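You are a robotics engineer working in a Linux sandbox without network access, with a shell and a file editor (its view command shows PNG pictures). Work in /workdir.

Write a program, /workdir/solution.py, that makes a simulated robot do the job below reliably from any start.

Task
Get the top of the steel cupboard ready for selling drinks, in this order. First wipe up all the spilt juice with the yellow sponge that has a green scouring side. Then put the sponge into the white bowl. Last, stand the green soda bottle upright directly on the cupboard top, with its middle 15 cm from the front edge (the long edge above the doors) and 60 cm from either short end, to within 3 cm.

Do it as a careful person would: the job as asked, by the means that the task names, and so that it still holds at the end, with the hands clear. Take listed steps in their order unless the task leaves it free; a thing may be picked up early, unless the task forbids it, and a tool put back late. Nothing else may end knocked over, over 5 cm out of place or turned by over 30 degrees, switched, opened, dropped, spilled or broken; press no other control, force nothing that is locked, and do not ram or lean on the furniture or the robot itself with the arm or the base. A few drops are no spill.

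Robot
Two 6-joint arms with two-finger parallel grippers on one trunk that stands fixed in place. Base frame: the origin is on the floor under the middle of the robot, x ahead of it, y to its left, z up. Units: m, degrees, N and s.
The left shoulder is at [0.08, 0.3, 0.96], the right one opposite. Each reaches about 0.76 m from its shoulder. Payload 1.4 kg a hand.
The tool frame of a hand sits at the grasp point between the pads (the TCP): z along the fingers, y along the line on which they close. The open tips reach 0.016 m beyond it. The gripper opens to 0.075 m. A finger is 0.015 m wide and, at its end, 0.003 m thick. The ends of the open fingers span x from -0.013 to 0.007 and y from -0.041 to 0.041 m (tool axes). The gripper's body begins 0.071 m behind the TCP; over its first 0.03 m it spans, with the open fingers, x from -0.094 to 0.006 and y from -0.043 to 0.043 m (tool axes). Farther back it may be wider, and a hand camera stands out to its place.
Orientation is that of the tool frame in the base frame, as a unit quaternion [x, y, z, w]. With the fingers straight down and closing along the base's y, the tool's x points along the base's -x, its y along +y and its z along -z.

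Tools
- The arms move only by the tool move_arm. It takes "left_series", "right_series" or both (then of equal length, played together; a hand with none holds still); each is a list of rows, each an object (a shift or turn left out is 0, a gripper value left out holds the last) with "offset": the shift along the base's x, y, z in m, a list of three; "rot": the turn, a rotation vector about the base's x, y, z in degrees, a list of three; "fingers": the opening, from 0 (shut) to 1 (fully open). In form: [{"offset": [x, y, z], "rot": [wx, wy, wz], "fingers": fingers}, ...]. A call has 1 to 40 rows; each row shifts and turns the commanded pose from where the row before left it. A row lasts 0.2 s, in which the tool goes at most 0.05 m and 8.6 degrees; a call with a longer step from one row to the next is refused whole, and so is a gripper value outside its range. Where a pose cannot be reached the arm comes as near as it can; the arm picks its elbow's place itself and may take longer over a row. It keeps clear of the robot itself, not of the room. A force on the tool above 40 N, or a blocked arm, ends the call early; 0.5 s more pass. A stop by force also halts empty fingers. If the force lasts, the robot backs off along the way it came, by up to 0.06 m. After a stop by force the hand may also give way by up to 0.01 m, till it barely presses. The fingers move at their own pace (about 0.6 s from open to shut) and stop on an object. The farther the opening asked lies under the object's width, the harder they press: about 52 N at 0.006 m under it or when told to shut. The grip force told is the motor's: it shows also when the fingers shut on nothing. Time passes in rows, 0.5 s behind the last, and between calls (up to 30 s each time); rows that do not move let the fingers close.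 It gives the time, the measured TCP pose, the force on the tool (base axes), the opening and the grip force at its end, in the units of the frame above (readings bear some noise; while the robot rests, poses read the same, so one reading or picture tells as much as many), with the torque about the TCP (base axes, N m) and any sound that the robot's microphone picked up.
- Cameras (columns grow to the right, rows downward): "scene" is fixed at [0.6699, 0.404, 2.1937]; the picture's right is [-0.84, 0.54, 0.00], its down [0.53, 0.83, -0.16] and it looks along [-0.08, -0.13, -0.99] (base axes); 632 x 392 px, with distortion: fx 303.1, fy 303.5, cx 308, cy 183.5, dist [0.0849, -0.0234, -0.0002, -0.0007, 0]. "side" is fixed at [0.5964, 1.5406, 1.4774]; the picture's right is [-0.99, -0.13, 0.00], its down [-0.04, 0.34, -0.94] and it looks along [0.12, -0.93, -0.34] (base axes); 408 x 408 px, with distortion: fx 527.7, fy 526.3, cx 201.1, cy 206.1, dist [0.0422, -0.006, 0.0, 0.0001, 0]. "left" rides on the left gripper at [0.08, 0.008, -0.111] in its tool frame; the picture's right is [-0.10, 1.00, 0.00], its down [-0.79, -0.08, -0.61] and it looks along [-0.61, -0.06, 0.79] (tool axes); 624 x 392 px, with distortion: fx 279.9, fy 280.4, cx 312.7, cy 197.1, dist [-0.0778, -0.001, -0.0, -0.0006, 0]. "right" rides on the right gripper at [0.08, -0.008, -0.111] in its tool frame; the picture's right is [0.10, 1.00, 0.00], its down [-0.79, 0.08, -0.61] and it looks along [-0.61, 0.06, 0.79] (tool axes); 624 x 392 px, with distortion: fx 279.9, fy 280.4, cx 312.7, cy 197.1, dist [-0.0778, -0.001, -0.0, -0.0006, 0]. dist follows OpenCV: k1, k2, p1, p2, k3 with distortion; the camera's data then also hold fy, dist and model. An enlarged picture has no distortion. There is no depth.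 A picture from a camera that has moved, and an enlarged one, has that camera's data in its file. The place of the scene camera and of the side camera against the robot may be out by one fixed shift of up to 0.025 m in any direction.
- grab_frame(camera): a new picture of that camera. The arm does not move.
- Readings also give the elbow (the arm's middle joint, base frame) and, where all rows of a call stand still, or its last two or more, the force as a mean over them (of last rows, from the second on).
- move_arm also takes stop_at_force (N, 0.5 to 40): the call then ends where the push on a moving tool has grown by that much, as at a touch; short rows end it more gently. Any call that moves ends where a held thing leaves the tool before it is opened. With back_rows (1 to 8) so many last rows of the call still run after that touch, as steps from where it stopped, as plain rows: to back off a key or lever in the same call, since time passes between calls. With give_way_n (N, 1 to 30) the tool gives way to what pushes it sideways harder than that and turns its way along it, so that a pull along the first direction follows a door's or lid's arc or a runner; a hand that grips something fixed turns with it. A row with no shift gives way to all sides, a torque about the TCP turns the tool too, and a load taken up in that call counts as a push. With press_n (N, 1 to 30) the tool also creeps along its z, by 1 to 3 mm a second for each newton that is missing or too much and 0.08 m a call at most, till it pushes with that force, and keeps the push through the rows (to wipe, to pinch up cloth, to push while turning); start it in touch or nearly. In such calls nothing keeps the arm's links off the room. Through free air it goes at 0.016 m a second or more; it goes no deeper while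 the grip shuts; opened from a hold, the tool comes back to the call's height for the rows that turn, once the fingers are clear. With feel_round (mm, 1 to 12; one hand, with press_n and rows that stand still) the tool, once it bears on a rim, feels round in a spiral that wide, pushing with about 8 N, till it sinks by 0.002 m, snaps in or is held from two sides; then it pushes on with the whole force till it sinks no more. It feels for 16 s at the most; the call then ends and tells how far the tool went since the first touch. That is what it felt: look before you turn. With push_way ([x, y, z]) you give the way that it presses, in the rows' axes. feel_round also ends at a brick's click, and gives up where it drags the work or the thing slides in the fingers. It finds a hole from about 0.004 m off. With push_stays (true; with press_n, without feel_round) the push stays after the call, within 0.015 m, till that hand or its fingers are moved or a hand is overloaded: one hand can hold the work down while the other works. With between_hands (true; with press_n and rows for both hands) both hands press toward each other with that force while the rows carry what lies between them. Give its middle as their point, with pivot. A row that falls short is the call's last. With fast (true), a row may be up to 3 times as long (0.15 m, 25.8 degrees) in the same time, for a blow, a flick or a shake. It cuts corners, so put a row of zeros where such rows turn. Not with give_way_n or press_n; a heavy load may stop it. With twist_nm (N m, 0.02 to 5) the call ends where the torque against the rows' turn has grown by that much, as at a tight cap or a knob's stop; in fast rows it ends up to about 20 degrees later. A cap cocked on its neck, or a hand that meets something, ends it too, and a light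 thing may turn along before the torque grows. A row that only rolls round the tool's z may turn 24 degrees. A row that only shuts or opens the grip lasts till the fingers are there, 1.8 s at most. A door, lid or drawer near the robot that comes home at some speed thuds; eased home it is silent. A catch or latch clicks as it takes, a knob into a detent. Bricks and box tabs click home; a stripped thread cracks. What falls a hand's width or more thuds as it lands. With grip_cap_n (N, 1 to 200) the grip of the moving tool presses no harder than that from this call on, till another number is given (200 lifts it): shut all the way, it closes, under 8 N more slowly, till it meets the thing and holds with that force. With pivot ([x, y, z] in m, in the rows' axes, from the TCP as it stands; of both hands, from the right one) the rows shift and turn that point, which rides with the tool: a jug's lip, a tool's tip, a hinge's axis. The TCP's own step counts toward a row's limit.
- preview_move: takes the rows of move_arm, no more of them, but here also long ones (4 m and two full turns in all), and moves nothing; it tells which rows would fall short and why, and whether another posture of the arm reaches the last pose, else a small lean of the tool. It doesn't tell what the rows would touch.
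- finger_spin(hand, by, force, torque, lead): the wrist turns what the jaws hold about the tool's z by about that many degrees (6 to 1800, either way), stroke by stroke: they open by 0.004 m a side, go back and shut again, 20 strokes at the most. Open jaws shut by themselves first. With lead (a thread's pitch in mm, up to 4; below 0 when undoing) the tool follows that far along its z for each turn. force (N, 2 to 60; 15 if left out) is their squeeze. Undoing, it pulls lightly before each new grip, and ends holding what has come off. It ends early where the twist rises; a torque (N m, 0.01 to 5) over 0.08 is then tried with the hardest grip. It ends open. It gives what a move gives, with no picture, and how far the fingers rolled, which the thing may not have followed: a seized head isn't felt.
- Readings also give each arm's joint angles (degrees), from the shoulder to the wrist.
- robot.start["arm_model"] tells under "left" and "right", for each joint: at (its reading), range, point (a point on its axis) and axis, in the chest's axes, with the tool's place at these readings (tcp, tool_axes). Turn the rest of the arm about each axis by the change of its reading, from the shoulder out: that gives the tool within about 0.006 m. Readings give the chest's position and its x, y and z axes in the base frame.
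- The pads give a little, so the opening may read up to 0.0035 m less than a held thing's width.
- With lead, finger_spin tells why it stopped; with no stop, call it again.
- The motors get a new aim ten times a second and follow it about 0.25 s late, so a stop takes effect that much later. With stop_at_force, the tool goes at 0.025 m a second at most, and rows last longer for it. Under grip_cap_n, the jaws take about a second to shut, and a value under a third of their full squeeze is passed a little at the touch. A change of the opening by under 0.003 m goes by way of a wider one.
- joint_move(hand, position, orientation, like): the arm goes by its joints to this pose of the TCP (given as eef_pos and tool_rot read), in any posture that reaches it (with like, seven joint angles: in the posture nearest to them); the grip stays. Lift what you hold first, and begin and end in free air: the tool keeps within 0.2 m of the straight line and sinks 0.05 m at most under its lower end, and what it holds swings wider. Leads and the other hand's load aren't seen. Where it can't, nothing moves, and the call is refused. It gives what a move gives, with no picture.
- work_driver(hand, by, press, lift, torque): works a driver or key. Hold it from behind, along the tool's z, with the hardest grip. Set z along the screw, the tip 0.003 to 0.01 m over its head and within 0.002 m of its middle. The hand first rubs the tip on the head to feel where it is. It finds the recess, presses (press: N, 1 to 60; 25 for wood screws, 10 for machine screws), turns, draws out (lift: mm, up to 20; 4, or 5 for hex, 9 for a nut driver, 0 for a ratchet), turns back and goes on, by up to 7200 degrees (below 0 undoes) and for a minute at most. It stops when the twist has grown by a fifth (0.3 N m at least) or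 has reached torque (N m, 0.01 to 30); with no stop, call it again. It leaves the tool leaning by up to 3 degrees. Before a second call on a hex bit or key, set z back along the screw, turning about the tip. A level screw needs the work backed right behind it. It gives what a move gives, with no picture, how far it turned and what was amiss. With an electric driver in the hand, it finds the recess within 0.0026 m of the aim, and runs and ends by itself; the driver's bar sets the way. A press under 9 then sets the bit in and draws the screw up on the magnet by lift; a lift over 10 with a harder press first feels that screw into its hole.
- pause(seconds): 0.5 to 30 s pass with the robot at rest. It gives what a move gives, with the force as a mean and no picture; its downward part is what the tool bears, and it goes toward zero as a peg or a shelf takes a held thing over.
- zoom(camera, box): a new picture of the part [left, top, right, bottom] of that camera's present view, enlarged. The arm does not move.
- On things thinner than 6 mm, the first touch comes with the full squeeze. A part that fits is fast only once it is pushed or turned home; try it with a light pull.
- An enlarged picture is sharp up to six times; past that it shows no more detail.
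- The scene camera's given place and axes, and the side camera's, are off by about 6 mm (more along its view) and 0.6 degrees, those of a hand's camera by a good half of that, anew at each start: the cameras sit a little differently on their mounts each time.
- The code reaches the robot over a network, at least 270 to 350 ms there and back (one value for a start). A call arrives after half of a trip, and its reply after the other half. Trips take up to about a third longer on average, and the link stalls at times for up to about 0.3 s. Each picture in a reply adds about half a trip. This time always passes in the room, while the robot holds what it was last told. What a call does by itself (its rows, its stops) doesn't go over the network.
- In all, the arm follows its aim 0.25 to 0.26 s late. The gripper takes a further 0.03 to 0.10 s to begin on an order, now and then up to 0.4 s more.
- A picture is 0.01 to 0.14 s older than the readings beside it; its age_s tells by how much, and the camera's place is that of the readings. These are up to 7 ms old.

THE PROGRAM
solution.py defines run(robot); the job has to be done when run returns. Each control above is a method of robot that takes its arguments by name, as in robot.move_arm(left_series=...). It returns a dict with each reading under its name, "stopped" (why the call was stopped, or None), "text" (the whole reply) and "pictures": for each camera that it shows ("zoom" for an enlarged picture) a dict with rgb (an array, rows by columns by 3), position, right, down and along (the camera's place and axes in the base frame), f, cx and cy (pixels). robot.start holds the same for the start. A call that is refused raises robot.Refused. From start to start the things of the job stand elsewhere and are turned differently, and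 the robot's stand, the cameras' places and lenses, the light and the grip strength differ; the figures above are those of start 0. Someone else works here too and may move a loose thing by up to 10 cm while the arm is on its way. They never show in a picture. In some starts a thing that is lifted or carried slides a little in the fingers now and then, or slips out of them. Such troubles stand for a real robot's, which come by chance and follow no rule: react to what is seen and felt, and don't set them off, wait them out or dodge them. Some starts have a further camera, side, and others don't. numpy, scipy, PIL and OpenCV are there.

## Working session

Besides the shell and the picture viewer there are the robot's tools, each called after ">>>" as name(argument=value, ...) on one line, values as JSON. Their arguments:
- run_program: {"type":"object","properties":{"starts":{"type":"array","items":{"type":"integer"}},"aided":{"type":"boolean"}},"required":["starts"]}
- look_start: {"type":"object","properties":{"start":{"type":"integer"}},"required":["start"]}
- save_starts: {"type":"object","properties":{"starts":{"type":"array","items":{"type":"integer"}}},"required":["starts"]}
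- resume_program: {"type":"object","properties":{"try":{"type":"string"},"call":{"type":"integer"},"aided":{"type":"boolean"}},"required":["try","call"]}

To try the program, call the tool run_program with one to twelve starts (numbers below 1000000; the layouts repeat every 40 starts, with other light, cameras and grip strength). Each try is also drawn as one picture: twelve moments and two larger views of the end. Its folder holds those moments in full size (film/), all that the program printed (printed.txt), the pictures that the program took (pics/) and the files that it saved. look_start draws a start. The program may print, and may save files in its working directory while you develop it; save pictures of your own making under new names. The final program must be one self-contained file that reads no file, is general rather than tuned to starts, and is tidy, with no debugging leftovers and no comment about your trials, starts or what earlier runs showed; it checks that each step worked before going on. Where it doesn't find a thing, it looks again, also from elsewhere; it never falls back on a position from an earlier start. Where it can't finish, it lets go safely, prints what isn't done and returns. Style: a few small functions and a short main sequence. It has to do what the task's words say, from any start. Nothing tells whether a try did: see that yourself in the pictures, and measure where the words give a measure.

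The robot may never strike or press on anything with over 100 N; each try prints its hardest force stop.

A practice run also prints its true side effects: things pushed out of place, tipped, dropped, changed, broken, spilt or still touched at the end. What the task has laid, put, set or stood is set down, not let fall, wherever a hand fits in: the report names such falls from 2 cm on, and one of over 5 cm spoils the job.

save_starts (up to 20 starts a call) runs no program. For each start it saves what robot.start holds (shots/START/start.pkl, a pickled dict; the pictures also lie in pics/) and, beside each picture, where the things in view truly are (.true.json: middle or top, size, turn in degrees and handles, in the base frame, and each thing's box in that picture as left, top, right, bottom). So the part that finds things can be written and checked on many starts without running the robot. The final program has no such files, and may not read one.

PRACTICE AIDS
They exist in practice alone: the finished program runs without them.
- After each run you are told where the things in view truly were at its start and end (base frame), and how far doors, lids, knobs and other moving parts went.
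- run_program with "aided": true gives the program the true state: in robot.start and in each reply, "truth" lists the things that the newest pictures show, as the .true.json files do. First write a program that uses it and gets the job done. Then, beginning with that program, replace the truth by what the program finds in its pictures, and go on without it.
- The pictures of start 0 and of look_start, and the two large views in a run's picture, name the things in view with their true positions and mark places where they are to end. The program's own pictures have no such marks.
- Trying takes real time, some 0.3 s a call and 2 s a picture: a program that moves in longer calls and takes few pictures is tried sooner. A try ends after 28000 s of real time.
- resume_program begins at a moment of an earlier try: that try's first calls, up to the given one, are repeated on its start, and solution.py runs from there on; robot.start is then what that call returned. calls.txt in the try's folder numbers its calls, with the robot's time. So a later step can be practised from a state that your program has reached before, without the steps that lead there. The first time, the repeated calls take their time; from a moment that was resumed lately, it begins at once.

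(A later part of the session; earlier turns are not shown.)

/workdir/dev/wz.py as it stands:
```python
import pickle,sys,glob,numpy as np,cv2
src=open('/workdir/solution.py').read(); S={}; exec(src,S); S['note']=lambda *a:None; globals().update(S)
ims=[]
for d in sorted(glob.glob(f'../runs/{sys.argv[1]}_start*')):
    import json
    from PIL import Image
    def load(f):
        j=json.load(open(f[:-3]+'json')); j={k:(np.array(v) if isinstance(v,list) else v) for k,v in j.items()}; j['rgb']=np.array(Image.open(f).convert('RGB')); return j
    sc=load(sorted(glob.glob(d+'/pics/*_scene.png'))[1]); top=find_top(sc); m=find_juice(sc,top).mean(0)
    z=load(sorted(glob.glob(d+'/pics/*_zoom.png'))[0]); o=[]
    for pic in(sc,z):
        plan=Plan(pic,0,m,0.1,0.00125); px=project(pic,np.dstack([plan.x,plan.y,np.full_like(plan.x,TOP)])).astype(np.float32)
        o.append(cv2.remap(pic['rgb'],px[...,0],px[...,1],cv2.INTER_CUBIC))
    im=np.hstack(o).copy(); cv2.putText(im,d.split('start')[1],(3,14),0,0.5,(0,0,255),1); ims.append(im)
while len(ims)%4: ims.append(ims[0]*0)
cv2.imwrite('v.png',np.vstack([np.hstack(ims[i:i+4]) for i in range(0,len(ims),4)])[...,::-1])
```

View /workdir/runs/054_start5022/film.png

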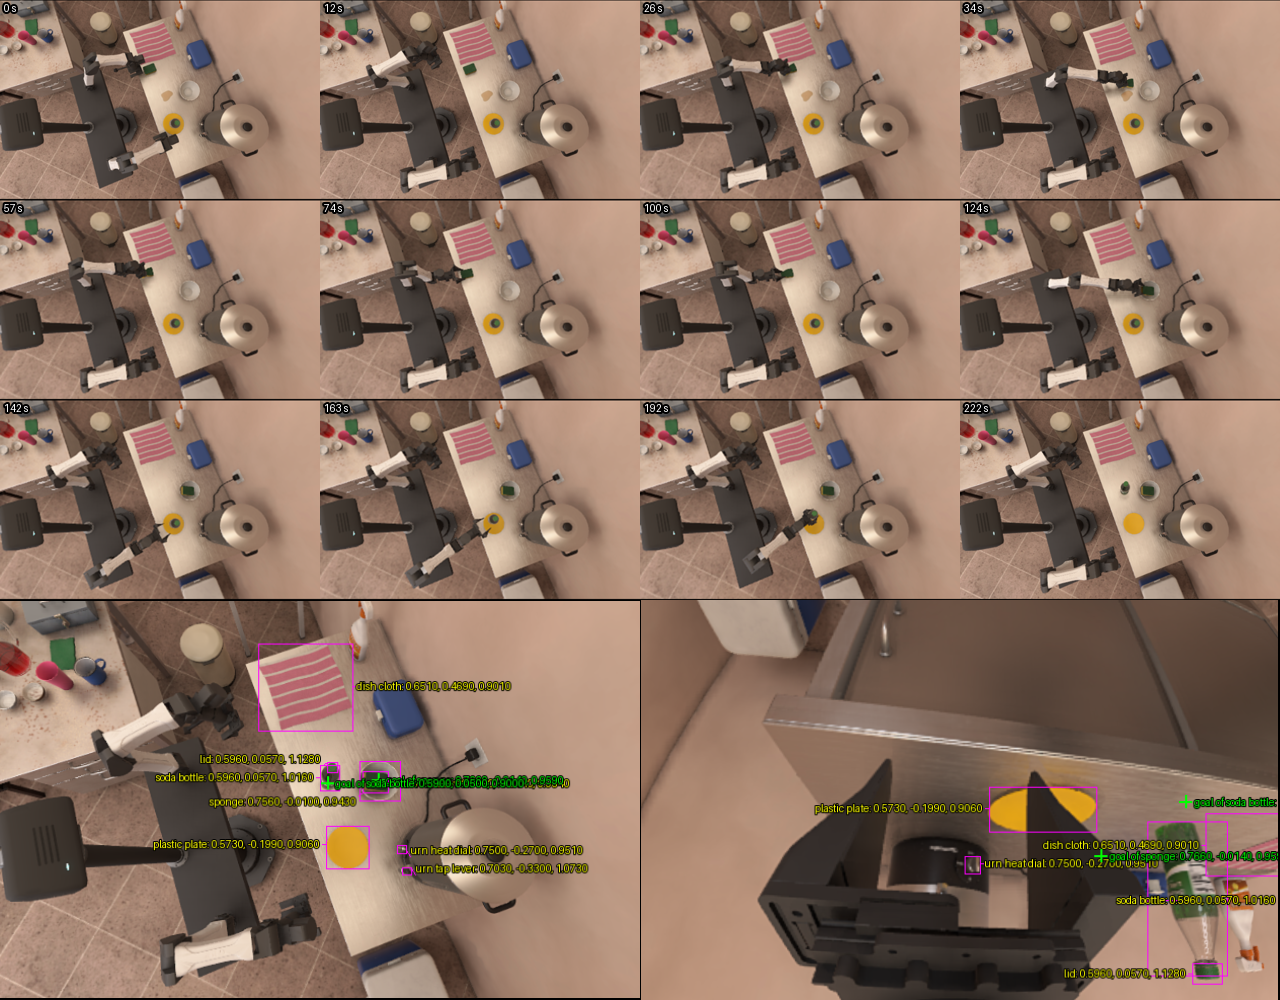

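>>> run_program(starts=[5024,5025,5026,5027,5028,5029,5030,5031,5032,5033,5034,5035])

```text
start 5024: the program ran to its end; ended at 196 s after 92 calls; force stops 0; side effects: none; picture: runs/055_start5024/film.png
truly, at the start (base frame, m): sponge middle [0.572, 0.205, 0.916]; cereal bowl middle [0.815, 0.15, 0.934], turned -24.0 degrees; soda bottle middle [0.62, -0.2, 1.02], turned 0.0 degrees; steel cupboard top top [0.792, 0.05, 0.9], turned -90.0 degrees; plastic plate middle [0.62, -0.2, 0.906], turned 0.0 degrees; dish cloth middle [0.701, 0.469, 0.901]; lid middle [0.62, -0.2, 1.132], turned 0.0 degrees; left steel cupboard sliding door middle [0.542, 0.316, 0.528], slid to 0.0 (shut 0.0, open 0.44); urn tap lever middle [0.753, -0.33, 1.073], turned to 0.0 degrees (shut 0.0, open 60.0); right steel cupboard sliding door middle [0.564, -0.216, 0.528], slid to 0.0 (shut 0.0, open 0.44); urn heat dial middle [0.8, -0.27, 0.951], turned to 180.0 degrees (shut 180.0, open 0.0)
truly, at the end (base frame, m): sponge middle [0.809, 0.151, 0.941]; cereal bowl middle [0.813, 0.15, 0.934], turned -27.0 degrees; soda bottle middle [0.649, 0.046, 1.016], turned 21.0 degrees; steel cupboard top top [0.792, 0.05, 0.9], turned -90.0 degrees; plastic plate middle [0.62, -0.2, 0.906], turned 0.0 degrees; dish cloth middle [0.701, 0.469, 0.901]; urn tap lever middle [0.753, -0.33, 1.073], turned to 0.0 degrees (shut 0.0, open 60.0)
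truly, parts that move: left steel cupboard sliding door slides from 0 (shut) to 440 (open) mm: 0 at the start, 0 to 0 on the way, 0 at the end; urn tap lever turns from 0 (shut) to 60 (open) degrees: 0 at the start, 0 to 0 on the way, 0 at the end; right steel cupboard sliding door slides from 0 (shut) to 440 (open) mm: 0 at the start, 0 to 0 on the way, 0 at the end; urn heat dial turns from 180 (shut) to 0 (open) degrees: 180 at the start, 180 to 180 on the way, 180 at the end; lunch box clip turns from 0 (shut) to 95 (open) degrees: 0 at the start, 0 to 0 on the way, 0 at the end; lunch box lid turns from 0 (shut) to 105 (open) degrees: -0 at the start, -0 to -0 on the way, -0 at the end
The job is done.

start 5025: the program ran to its end; ended at 205 s after 101 calls; force stops 0; side effects: none; picture: runs/055_start5025/film.png
truly, at the start (base frame, m): sponge middle [0.538, 0.303, 0.916]; cereal bowl middle [0.813, 0.247, 0.934], turned -114.0 degrees; soda bottle middle [0.62, -0.1, 1.02], turned 0.0 degrees; steel cupboard top top [0.792, 0.15, 0.9], turned -90.0 degrees; plastic plate middle [0.62, -0.1, 0.906], turned 0.0 degrees; lid middle [0.62, -0.1, 1.132], turned 0.0 degrees; urn tap lever middle [0.753, -0.23, 1.073], turned to 0.0 degrees (shut 0.0, open 60.0); urn heat dial middle [0.8, -0.17, 0.951], turned to 180.0 degrees (shut 180.0, open 0.0); dish cloth middle [0.701, 0.569, 0.901]; right steel cupboard sliding door middle [0.564, -0.116, 0.528], slid to 0.0 (shut 0.0, open 0.44)
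truly, at the end (base frame, m): sponge middle [0.806, 0.246, 0.941]; cereal bowl middle [0.809, 0.247, 0.934], turned -108.0 degrees; soda bottle middle [0.648, 0.148, 1.016], turned 30.0 degrees; steel cupboard top top [0.792, 0.15, 0.9], turned -90.0 degrees; lid middle [0.648, 0.148, 1.128], turned 30.0 degrees; plastic plate middle [0.62, -0.1, 0.906], turned 0.0 degrees; urn tap lever middle [0.753, -0.23, 1.073], turned to 0.0 degrees (shut 0.0, open 60.0)
truly, parts that move: urn tap lever turns from 0 (shut) to 60 (open) degrees: 0 at the start, 0 to 0 on the way, 0 at the end; urn heat dial turns from 180 (shut) to 0 (open) degrees: 180 at the start, 180 to 180 on the way, 180 at the end; right steel cupboard sliding door slides from 0 (shut) to 440 (open) mm: 0 at the start, 0 to 0 on the way, 0 at the end; lunch box clip turns from 0 (shut) to 95 (open) degrees: 0 at the start, 0 to 0 on the way, 0 at the end; left steel cupboard sliding door slides from 0 (shut) to 440 (open) mm: 0 at the start, 0 to 0 on the way, 0 at the end; lunch box lid turns from 0 (shut) to 105 (open) degrees: -0 at the start, -0 to -0 on the way, -0 at the end
The job is done.

start 5026: the program ran to its end; ended at 156 s after 78 calls; force stops 0; side effects: none; picture: runs/055_start5026/film.png
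truly, at the start (base frame, m): sponge middle [0.547, 0.213, 0.916]; cereal bowl middle [0.769, 0.235, 0.934], turned -81.0 degrees; soda bottle middle [0.57, -0.15, 1.02], turned 0.0 degrees; steel cupboard top top [0.742, 0.1, 0.9], turned -90.0 degrees; plastic plate middle [0.57, -0.15, 0.906], turned 0.0 degrees; dish cloth middle [0.651, 0.519, 0.901]; lid middle [0.57, -0.15, 1.132], turned 0.0 degrees; urn tap lever middle [0.703, -0.28, 1.073], turned to 0.0 degrees (shut 0.0, open 60.0); urn heat dial middle [0.75, -0.22, 0.951], turned to 180.0 degrees (shut 180.0, open 0.0); left steel cupboard sliding door middle [0.492, 0.366, 0.528], slid to 0.0 (shut 0.0, open 0.44); right steel cupboard sliding door middle [0.514, -0.166, 0.528], slid to 0.0 (shut 0.0, open 0.44)
truly, at the end (base frame, m): sponge middle [0.765, 0.236, 0.941]; cereal bowl middle [0.768, 0.235, 0.934], turned -82.0 degrees; soda bottle middle [0.595, 0.113, 1.016], turned 21.0 degrees; steel cupboard top top [0.742, 0.1, 0.9], turned -90.0 degrees; plastic plate middle [0.57, -0.15, 0.906], turned 0.0 degrees; lid middle [0.595, 0.113, 1.128], turned 21.0 degrees; urn tap lever middle [0.703, -0.28, 1.073], turned to 0.0 degrees (shut 0.0, open 60.0); dish cloth middle [0.651, 0.519, 0.901]
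truly, parts that move: urn tap lever turns from 0 (shut) to 60 (open) degrees: 0 at the start, 0 to 0 on the way, 0 at the end; urn heat dial turns from 180 (shut) to 0 (open) degrees: 180 at the start, 180 to 180 on the way, 180 at the end; left steel cupboard sliding door slides from 0 (shut) to 440 (open) mm: 0 at the start, 0 to 0 on the way, 0 at the end; right steel cupboard sliding door slides from 0 (shut) to 440 (open) mm: 0 at the start, 0 to 0 on the way, 0 at the end; lunch box clip turns from 0 (shut) to 95 (open) degrees: 0 at the start, 0 to 0 on the way, 0 at the end; lunch box lid turns from 0 (shut) to 105 (open) degrees: -0 at the start, -0 to -0 on the way, -0 at the end; spray bottle trigger turns from 0 (shut) to 20 (open) degrees: -0 at the start, -0 to -0 on the way, -0 at the end
The job is done.

start 5027: the program ran to its end; ended at 175 s after 86 calls; force stops 0; side effects: none; picture: runs/055_start5027/film.png
truly, at the start (base frame, m): sponge middle [0.615, 0.336, 0.916]; cereal bowl middle [0.754, 0.156, 0.934], turned 95.0 degrees; soda bottle middle [0.57, -0.1, 1.02], turned 0.0 degrees; steel cupboard top top [0.742, 0.15, 0.9], turned -90.0 degrees; plastic plate middle [0.57, -0.1, 0.906], turned 0.0 degrees; lid middle [0.57, -0.1, 1.132], turned 0.0 degrees; urn tap lever middle [0.703, -0.23, 1.073], turned to 0.0 degrees (shut 0.0, open 60.0); dish cloth middle [0.651, 0.569, 0.901]; urn heat dial middle [0.75, -0.17, 0.951], turned to 180.0 degrees (shut 180.0, open 0.0); right steel cupboard sliding door middle [0.514, -0.116, 0.528], slid to 0.0 (shut 0.0, open 0.44); left steel cupboard sliding door middle [0.492, 0.416, 0.528], slid to 0.0 (shut 0.0, open 0.44)
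truly, at the end (base frame, m): sponge middle [0.751, 0.155, 0.941]; cereal bowl middle [0.753, 0.156, 0.934], turned 96.0 degrees; soda bottle middle [0.593, 0.141, 1.016], turned 24.0 degrees; steel cupboard top top [0.742, 0.15, 0.9], turned -90.0 degrees; lid middle [0.593, 0.141, 1.128], turned 24.0 degrees; plastic plate middle [0.57, -0.1, 0.906], turned 0.0 degrees; urn tap lever middle [0.703, -0.23, 1.073], turned to 0.0 degrees (shut 0.0, open 60.0); dish cloth middle [0.651, 0.569, 0.901]
truly, parts that move: urn tap lever turns from 0 (shut) to 60 (open) degrees: 0 at the start, 0 to 0 on the way, 0 at the end; urn heat dial turns from 180 (shut) to 0 (open) degrees: 180 at the start, 180 to 180 on the way, 180 at the end; right steel cupboard sliding door slides from 0 (shut) to 440 (open) mm: 0 at the start, 0 to 0 on the way, 0 at the end; left steel cupboard sliding door slides from 0 (shut) to 440 (open) mm: 0 at the start, 0 to 0 on the way, 0 at the end; lunch box clip turns from 0 (shut) to 95 (open) degrees: 0 at the start, 0 to 0 on the way, 0 at the end; lunch box lid turns from 0 (shut) to 105 (open) degrees: -0 at the start, -0 to -0 on the way, -0 at the end
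The job is done.

start 5028: the program ran to its end; ended at 197 s after 95 calls; force stops 0; side effects: none; picture: runs/055_start5028/film.png
truly, at the start (base frame, m): sponge middle [0.546, 0.249, 0.916]; cereal bowl middle [0.739, 0.138, 0.934], turned -94.0 degrees; soda bottle middle [0.57, -0.1, 1.02], turned 0.0 degrees; steel cupboard top top [0.742, 0.15, 0.9], turned -90.0 degrees; plastic plate middle [0.57, -0.1, 0.906], turned 0.0 degrees; lid middle [0.57, -0.1, 1.132], turned 0.0 degrees; urn tap lever middle [0.703, -0.23, 1.073], turned to 0.0 degrees (shut 0.0, open 60.0); dish cloth middle [0.651, 0.569, 0.901]; urn heat dial middle [0.75, -0.17, 0.951], turned to 180.0 degrees (shut 180.0, open 0.0); left steel cupboard sliding door middle [0.492, 0.416, 0.528], slid to 0.0 (shut 0.0, open 0.44); right steel cupboard sliding door middle [0.514, -0.116, 0.528], slid to 0.0 (shut 0.0, open 0.44)
truly, at the end (base frame, m): sponge middle [0.738, 0.139, 0.941]; cereal bowl middle [0.739, 0.138, 0.934], turned -93.0 degrees; soda bottle middle [0.594, 0.152, 1.016], turned 32.0 degrees; steel cupboard top top [0.742, 0.15, 0.9], turned -90.0 degrees; lid middle [0.594, 0.152, 1.128], turned 32.0 degrees; plastic plate middle [0.57, -0.1, 0.906], turned 0.0 degrees; urn tap lever middle [0.703, -0.23, 1.073], turned to 0.0 degrees (shut 0.0, open 60.0); dish cloth middle [0.651, 0.569, 0.901]
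truly, parts that move: urn tap lever turns from 0 (shut) to 60 (open) degrees: 0 at the start, 0 to 0 on the way, 0 at the end; urn heat dial turns from 180 (shut) to 0 (open) degrees: 180 at the start, 180 to 180 on the way, 180 at the end; left steel cupboard sliding door slides from 0 (shut) to 440 (open) mm: 0 at the start, 0 to 0 on the way, 0 at the end; right steel cupboard sliding door slides from 0 (shut) to 440 (open) mm: 0 at the start, 0 to 0 on the way, 0 at the end; lunch box clip turns from 0 (shut) to 95 (open) degrees: 0 at the start, 0 to 0 on the way, 0 at the end; lunch box lid turns from 0 (shut) to 105 (open) degrees: -0 at the start, -0 to -0 on the way, -0 at the end
The job is done.

start 5029: the program ran to its end; ended at 230 s after 108 calls; force stops 0; side effects: none; picture: runs/055_start5029/film.png
truly, at the start (base frame, m): sponge middle [0.625, 0.263, 0.916]; cereal bowl middle [0.813, 0.206, 0.934], turned -116.0 degrees; soda bottle middle [0.62, -0.1, 1.02], turned 0.0 degrees; steel cupboard top top [0.792, 0.15, 0.9], turned -90.0 degrees; plastic plate middle [0.62, -0.1, 0.906], turned 0.0 degrees; lid middle [0.62, -0.1, 1.132], turned 0.0 degrees; left steel cupboard sliding door middle [0.542, 0.416, 0.528], slid to 0.0 (shut 0.0, open 0.44); dish cloth middle [0.701, 0.569, 0.901]; urn tap lever middle [0.753, -0.23, 1.073], turned to 0.0 degrees (shut 0.0, open 60.0); urn heat dial middle [0.8, -0.17, 0.951], turned to 180.0 degrees (shut 180.0, open 0.0); right steel cupboard sliding door middle [0.564, -0.116, 0.528], slid to 0.0 (shut 0.0, open 0.44)
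truly, at the end (base frame, m): sponge middle [0.806, 0.206, 0.941]; cereal bowl middle [0.813, 0.206, 0.934], turned -117.0 degrees; soda bottle middle [0.643, 0.142, 1.016], turned 30.0 degrees; steel cupboard top top [0.792, 0.15, 0.9], turned -90.0 degrees; lid middle [0.643, 0.142, 1.128], turned 30.0 degrees; plastic plate middle [0.62, -0.1, 0.906], turned 0.0 degrees; urn tap lever middle [0.753, -0.23, 1.073], turned to 0.0 degrees (shut 0.0, open 60.0)
truly, parts that move: left steel cupboard sliding door slides from 0 (shut) to 440 (open) mm: 0 at the start, 0 to 0 on the way, 0 at the end; urn tap lever turns from 0 (shut) to 60 (open) degrees: 0 at the start, 0 to 0 on the way, 0 at the end; urn heat dial turns from 180 (shut) to 0 (open) degrees: 180 at the start, 180 to 180 on the way, 180 at the end; right steel cupboard sliding door slides from 0 (shut) to 440 (open) mm: 0 at the start, 0 to 0 on the way, 0 at the end; lunch box clip turns from 0 (shut) to 95 (open) degrees: 0 at the start, 0 to 0 on the way, 0 at the end; lunch box lid turns from 0 (shut) to 105 (open) degrees: -0 at the start, -0 to -0 on the way, -0 at the end
The job is done.

start 5030: the program ran to its end; ended at 176 s after 83 calls; force stops 0; side effects: none; picture: runs/055_start5030/film.png
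truly, at the start (base frame, m): sponge middle [0.546, 0.155, 0.916]; cereal bowl middle [0.8, 0.205, 0.934], turned 82.0 degrees; soda bottle middle [0.62, -0.2, 1.02], turned 0.0 degrees; steel cupboard top top [0.792, 0.05, 0.9], turned -90.0 degrees; plastic plate middle [0.62, -0.2, 0.906], turned 0.0 degrees; dish cloth middle [0.701, 0.469, 0.901]; lid middle [0.62, -0.2, 1.132], turned 0.0 degrees; left steel cupboard sliding door middle [0.542, 0.316, 0.528], slid to 0.0 (shut 0.0, open 0.44); right steel cupboard sliding door middle [0.564, -0.216, 0.528], slid to 0.0 (shut 0.0, open 0.44); urn tap lever middle [0.753, -0.33, 1.073], turned to 0.0 degrees (shut 0.0, open 60.0); urn heat dial middle [0.8, -0.27, 0.951], turned to 180.0 degrees (shut 180.0, open 0.0)
truly, at the end (base frame, m): sponge middle [0.798, 0.205, 0.94]; cereal bowl middle [0.799, 0.205, 0.934], turned 84.0 degrees; soda bottle middle [0.643, 0.041, 1.016], turned 17.0 degrees; steel cupboard top top [0.792, 0.05, 0.9], turned -90.0 degrees; plastic plate middle [0.62, -0.2, 0.906], turned 0.0 degrees; dish cloth middle [0.701, 0.469, 0.901]; urn tap lever middle [0.753, -0.33, 1.073], turned to 0.0 degrees (shut 0.0, open 60.0)
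truly, parts that move: left steel cupboard sliding door slides from 0 (shut) to 440 (open) mm: 0 at the start, 0 to 0 on the way, 0 at the end; right steel cupboard sliding door slides from 0 (shut) to 440 (open) mm: 0 at the start, 0 to 0 on the way, 0 at the end; urn tap lever turns from 0 (shut) to 60 (open) degrees: 0 at the start, 0 to 0 on the way, 0 at the end; urn heat dial turns from 180 (shut) to 0 (open) degrees: 180 at the start, 180 to 180 on the way, 180 at the end; lunch box clip turns from 0 (shut) to 95 (open) degrees: 0 at the start, 0 to 0 on the way, 0 at the end; lunch box lid turns from 0 (shut) to 105 (open) degrees: -0 at the start, -0 to -0 on the way, -0 at the end; spray bottle trigger turns from 0 (shut) to 20 (open) degrees: -0 at the start, -0 to -0 on the way, -0 at the end
The job is done.

start 5031: the program ran to its end; ended at 218 s after 104 calls; force stops 0; side effects: none; picture: runs/055_start5031/film.png
truly, at the start (base frame, m): sponge middle [0.662, 0.281, 0.916]; cereal bowl middle [0.825, 0.195, 0.934], turned -103.0 degrees; soda bottle middle [0.62, -0.15, 1.02], turned 0.0 degrees; steel cupboard top top [0.792, 0.1, 0.9], turned -90.0 degrees; plastic plate middle [0.62, -0.15, 0.906], turned 0.0 degrees; lid middle [0.62, -0.15, 1.132], turned 0.0 degrees; dish cloth middle [0.701, 0.519, 0.901]; left steel cupboard sliding door middle [0.542, 0.366, 0.528], slid to 0.0 (shut 0.0, open 0.44); urn tap lever middle [0.753, -0.28, 1.073], turned to 0.0 degrees (shut 0.0, open 60.0); right steel cupboard sliding door middle [0.564, -0.166, 0.528], slid to 0.0 (shut 0.0, open 0.44); urn heat dial middle [0.8, -0.22, 0.951], turned to 180.0 degrees (shut 180.0, open 0.0)
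truly, at the end (base frame, m): sponge middle [0.817, 0.195, 0.943]; cereal bowl middle [0.825, 0.195, 0.934], turned -103.0 degrees; soda bottle middle [0.642, 0.099, 1.016], turned 25.0 degrees; steel cupboard top top [0.792, 0.1, 0.9], turned -90.0 degrees; plastic plate middle [0.62, -0.15, 0.906], turned 0.0 degrees; lid middle [0.642, 0.099, 1.128], turned 25.0 degrees; dish cloth middle [0.701, 0.519, 0.901]; urn tap lever middle [0.753, -0.28, 1.073], turned to 0.0 degrees (shut 0.0, open 60.0)
truly, parts that move: left steel cupboard sliding door slides from 0 (shut) to 440 (open) mm: 0 at the start, 0 to 0 on the way, 0 at the end; urn tap lever turns from 0 (shut) to 60 (open) degrees: 0 at the start, 0 to 0 on the way, 0 at the end; right steel cupboard sliding door slides from 0 (shut) to 440 (open) mm: 0 at the start, 0 to 0 on the way, 0 at the end; urn heat dial turns from 180 (shut) to 0 (open) degrees: 180 at the start, 180 to 180 on the way, 180 at the end; lunch box clip turns from 0 (shut) to 95 (open) degrees: 0 at the start, 0 to 0 on the way, 0 at the end; lunch box lid turns from 0 (shut) to 105 (open) degrees: -0 at the start, -0 to -0 on the way, -0 at the end
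The job is done.

start 5032: the program ran to its end; ended at 182 s after 93 calls; force stops 0; side effects: none; picture: runs/055_start5032/film.png
truly, at the start (base frame, m): sponge middle [0.506, 0.222, 0.916]; cereal bowl middle [0.765, 0.044, 0.934], turned -77.0 degrees; soda bottle middle [0.57, -0.15, 1.02], turned 0.0 degrees; steel cupboard top top [0.742, 0.1, 0.9], turned -90.0 degrees; plastic plate middle [0.57, -0.15, 0.906], turned 0.0 degrees; dish cloth middle [0.651, 0.519, 0.901]; lid middle [0.57, -0.15, 1.132], turned 0.0 degrees; urn tap lever middle [0.703, -0.28, 1.073], turned to 0.0 degrees (shut 0.0, open 60.0); urn heat dial middle [0.75, -0.22, 0.951], turned to 180.0 degrees (shut 180.0, open 0.0); left steel cupboard sliding door middle [0.492, 0.366, 0.528], slid to 0.0 (shut 0.0, open 0.44); right steel cupboard sliding door middle [0.514, -0.166, 0.528], slid to 0.0 (shut 0.0, open 0.44)
truly, at the end (base frame, m): sponge middle [0.756, 0.047, 0.942]; cereal bowl middle [0.764, 0.044, 0.934], turned -75.0 degrees; soda bottle middle [0.593, 0.101, 1.016], turned 22.0 degrees; steel cupboard top top [0.742, 0.1, 0.9], turned -90.0 degrees; plastic plate middle [0.57, -0.15, 0.906], turned 0.0 degrees; lid middle [0.593, 0.101, 1.128], turned 22.0 degrees; urn tap lever middle [0.703, -0.28, 1.073], turned to 0.0 degrees (shut 0.0, open 60.0); dish cloth middle [0.651, 0.519, 0.901]
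truly, parts that move: urn tap lever turns from 0 (shut) to 60 (open) degrees: 0 at the start, 0 to 0 on the way, 0 at the end; urn heat dial turns from 180 (shut) to 0 (open) degrees: 180 at the start, 180 to 180 on the way, 180 at the end; left steel cupboard sliding door slides from 0 (shut) to 440 (open) mm: 0 at the start, 0 to 0 on the way, 0 at the end; right steel cupboard sliding door slides from 0 (shut) to 440 (open) mm: 0 at the start, 0 to 0 on the way, 0 at the end; lunch box clip turns from 0 (shut) to 95 (open) degrees: 0 at the start, 0 to 0 on the way, 0 at the end; lunch box lid turns from 0 (shut) to 105 (open) degrees: -0 at the start, -0 to -0 on the way, -0 at the end
The job is done.

start 5033: the program ran to its end; ended at 160 s after 78 calls; force stops 0; side effects: none; picture: runs/055_start5033/film.png
truly, at the start (base frame, m): sponge middle [0.589, 0.235, 0.916]; cereal bowl middle [0.763, 0.151, 0.934], turned 158.0 degrees; soda bottle middle [0.57, -0.2, 1.02], turned 0.0 degrees; steel cupboard top top [0.742, 0.05, 0.9], turned -90.0 degrees; plastic plate middle [0.57, -0.2, 0.906], turned 0.0 degrees; dish cloth middle [0.651, 0.469, 0.901]; lid middle [0.57, -0.2, 1.132], turned 0.0 degrees; urn tap lever middle [0.703, -0.33, 1.073], turned to 0.0 degrees (shut 0.0, open 60.0); urn heat dial middle [0.75, -0.27, 0.951], turned to 180.0 degrees (shut 180.0, open 0.0); left steel cupboard sliding door middle [0.492, 0.316, 0.528], slid to 0.0 (shut 0.0, open 0.44); right steel cupboard sliding door middle [0.514, -0.216, 0.528], slid to 0.0 (shut 0.0, open 0.44)
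truly, at the end (base frame, m): sponge middle [0.762, 0.151, 0.94]; cereal bowl middle [0.763, 0.151, 0.934], turned 158.0 degrees; soda bottle middle [0.597, 0.046, 1.016], turned 22.0 degrees; steel cupboard top top [0.742, 0.05, 0.9], turned -90.0 degrees; plastic plate middle [0.57, -0.2, 0.906], turned 0.0 degrees; dish cloth middle [0.651, 0.469, 0.901]; urn tap lever middle [0.703, -0.33, 1.073], turned to 0.0 degrees (shut 0.0, open 60.0); lid middle [0.597, 0.046, 1.128], turned 22.0 degrees; urn heat dial middle [0.75, -0.27, 0.951], turned to 180.0 degrees (shut 180.0, open 0.0)
truly, parts that move: urn tap lever turns from 0 (shut) to 60 (open) degrees: 0 at the start, 0 to 0 on the way, 0 at the end; urn heat dial turns from 180 (shut) to 0 (open) degrees: 180 at the start, 180 to 180 on the way, 180 at the end; left steel cupboard sliding door slides from 0 (shut) to 440 (open) mm: 0 at the start, 0 to 0 on the way, 0 at the end; right steel cupboard sliding door slides from 0 (shut) to 440 (open) mm: 0 at the start, 0 to 0 on the way, 0 at the end; lunch box clip turns from 0 (shut) to 95 (open) degrees: 0 at the start, 0 to 0 on the way, 0 at the end; lunch box lid turns from 0 (shut) to 105 (open) degrees: -0 at the start, -0 to -0 on the way, -0 at the end
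The job is done.

start 5034: the program ran to its end; ended at 167 s after 81 calls; force stops 0; side effects: none; picture: runs/055_start5034/film.png
truly, at the start (base frame, m): sponge middle [0.488, 0.209, 0.916]; cereal bowl middle [0.763, 0.03, 0.934], turned -19.0 degrees; soda bottle middle [0.57, -0.2, 1.02], turned 0.0 degrees; steel cupboard top top [0.742, 0.05, 0.9], turned -90.0 degrees; plastic plate middle [0.57, -0.2, 0.906], turned 0.0 degrees; dish cloth middle [0.651, 0.469, 0.901]; lid middle [0.57, -0.2, 1.132], turned 0.0 degrees; urn tap lever middle [0.703, -0.33, 1.073], turned to 0.0 degrees (shut 0.0, open 60.0); urn heat dial middle [0.75, -0.27, 0.951], turned to 180.0 degrees (shut 180.0, open 0.0); left steel cupboard sliding door middle [0.492, 0.316, 0.528], slid to 0.0 (shut 0.0, open 0.44); right steel cupboard sliding door middle [0.514, -0.216, 0.528], slid to 0.0 (shut 0.0, open 0.44)
truly, at the end (base frame, m): sponge middle [0.76, 0.034, 0.941]; cereal bowl middle [0.762, 0.03, 0.934], turned -20.0 degrees; soda bottle middle [0.598, 0.042, 1.016], turned 21.0 degrees; steel cupboard top top [0.742, 0.05, 0.9], turned -90.0 degrees; plastic plate middle [0.57, -0.2, 0.906], turned 0.0 degrees; dish cloth middle [0.651, 0.469, 0.901]; urn tap lever middle [0.703, -0.33, 1.073], turned to 0.0 degrees (shut 0.0, open 60.0); lid middle [0.598, 0.042, 1.128], turned 21.0 degrees; urn heat dial middle [0.75, -0.27, 0.951], turned to 180.0 degrees (shut 180.0, open 0.0)
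truly, parts that move: urn tap lever turns from 0 (shut) to 60 (open) degrees: 0 at the start, 0 to 0 on the way, 0 at the end; urn heat dial turns from 180 (shut) to 0 (open) degrees: 180 at the start, 180 to 180 on the way, 180 at the end; left steel cupboard sliding door slides from 0 (shut) to 440 (open) mm: 0 at the start, 0 to 0 on the way, 0 at the end; right steel cupboard sliding door slides from 0 (shut) to 440 (open) mm: 0 at the start, 0 to 0 on the way, 0 at the end; lunch box clip turns from 0 (shut) to 95 (open) degrees: 0 at the start, 0 to 0 on the way, 0 at the end; lunch box lid turns from 0 (shut) to 105 (open) degrees: -0 at the start, -0 to -0 on the way, -0 at the end
The job is done.

start 5035: the program ran to its end; ended at 211 s after 101 calls; force stops 0; side effects: none; picture: runs/055_start5035/film.png
truly, at the start (base frame, m): sponge middle [0.52, 0.264, 0.916]; cereal bowl middle [0.787, 0.095, 0.934], turned -180.0 degrees; soda bottle middle [0.57, -0.15, 1.02], turned 0.0 degrees; steel cupboard top top [0.742, 0.1, 0.9], turned -90.0 degrees; plastic plate middle [0.57, -0.15, 0.906], turned 0.0 degrees; dish cloth middle [0.651, 0.519, 0.901]; lid middle [0.57, -0.15, 1.132], turned 0.0 degrees; urn tap lever middle [0.703, -0.28, 1.073], turned to 0.0 degrees (shut 0.0, open 60.0); urn heat dial middle [0.75, -0.22, 0.951], turned to 180.0 degrees (shut 180.0, open 0.0); left steel cupboard sliding door middle [0.492, 0.366, 0.528], slid to 0.0 (shut 0.0, open 0.44); right steel cupboard sliding door middle [0.514, -0.166, 0.528], slid to 0.0 (shut 0.0, open 0.44)
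truly, at the end (base frame, m): sponge middle [0.78, 0.099, 0.942]; cereal bowl middle [0.787, 0.095, 0.934], turned -179.0 degrees; soda bottle middle [0.597, 0.108, 1.016], turned 21.0 degrees; steel cupboard top top [0.742, 0.1, 0.9], turned -90.0 degrees; plastic plate middle [0.57, -0.15, 0.906], turned 0.0 degrees; lid middle [0.597, 0.108, 1.128], turned 21.0 degrees; urn tap lever middle [0.703, -0.28, 1.073], turned to 0.0 degrees (shut 0.0, open 60.0); dish cloth middle [0.651, 0.519, 0.901]; urn heat dial middle [0.75, -0.22, 0.951], turned to 180.0 degrees (shut 180.0, open 0.0)
truly, parts that move: urn tap lever turns from 0 (shut) to 60 (open) degrees: 0 at the start, 0 to 0 on the way, 0 at the end; urn heat dial turns from 180 (shut) to 0 (open) degrees: 180 at the start, 180 to 180 on the way, 180 at the end; left steel cupboard sliding door slides from 0 (shut) to 440 (open) mm: 0 at the start, 0 to 0 on the way, 0 at the end; right steel cupboard sliding door slides from 0 (shut) to 440 (open) mm: 0 at the start, 0 to 0 on the way, 0 at the end; lunch box clip turns from 0 (shut) to 95 (open) degrees: 0 at the start, 0 to 0 on the way, 0 at the end; lunch box lid turns from 0 (shut) to 105 (open) degrees: -0 at the start, -0 to -0 on the way, -0 at the end
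The job is done.
```

```bash
cd /workdir/dev; python3 wz3.py 055; python3 wz.py 055
```

```text
5024 before 0.307 after 0.003 (1.0%) worst spot 0.015; bright -0.013
5025 before 0.298 after 0.002 (0.5%) worst spot 0.016; bright -0.013
5026 before 0.433 after 0.011 (2.4%) worst spot 0.043; bright -0.025
5027 before 0.278 after 0.001 (0.3%) worst spot 0.009; bright -0.012
5028 before 0.299 after 0.007 (2.3%) worst spot 0.029; bright 0.000
5029 before 0.338 after 0.005 (1.5%) worst spot 0.031; bright -0.021
5030 before 0.324 after 0.002 (0.6%) worst spot 0.019; bright -0.007
5031 before 0.331 after 0.002 (0.7%) worst spot 0.017; bright -0.017
5032 before 0.281 after 0.001 (0.3%) worst spot 0.013; bright -0.012
5033 before 0.269 after 0.000 (0.2%) worst spot 0.010; bright 0.000
5034 before 0.288 after 0.002 (0.6%) worst spot 0.018; bright -0.011
5035 before 0.318 after 0.001 (0.2%) worst spot 0.014; bright -0.006
```

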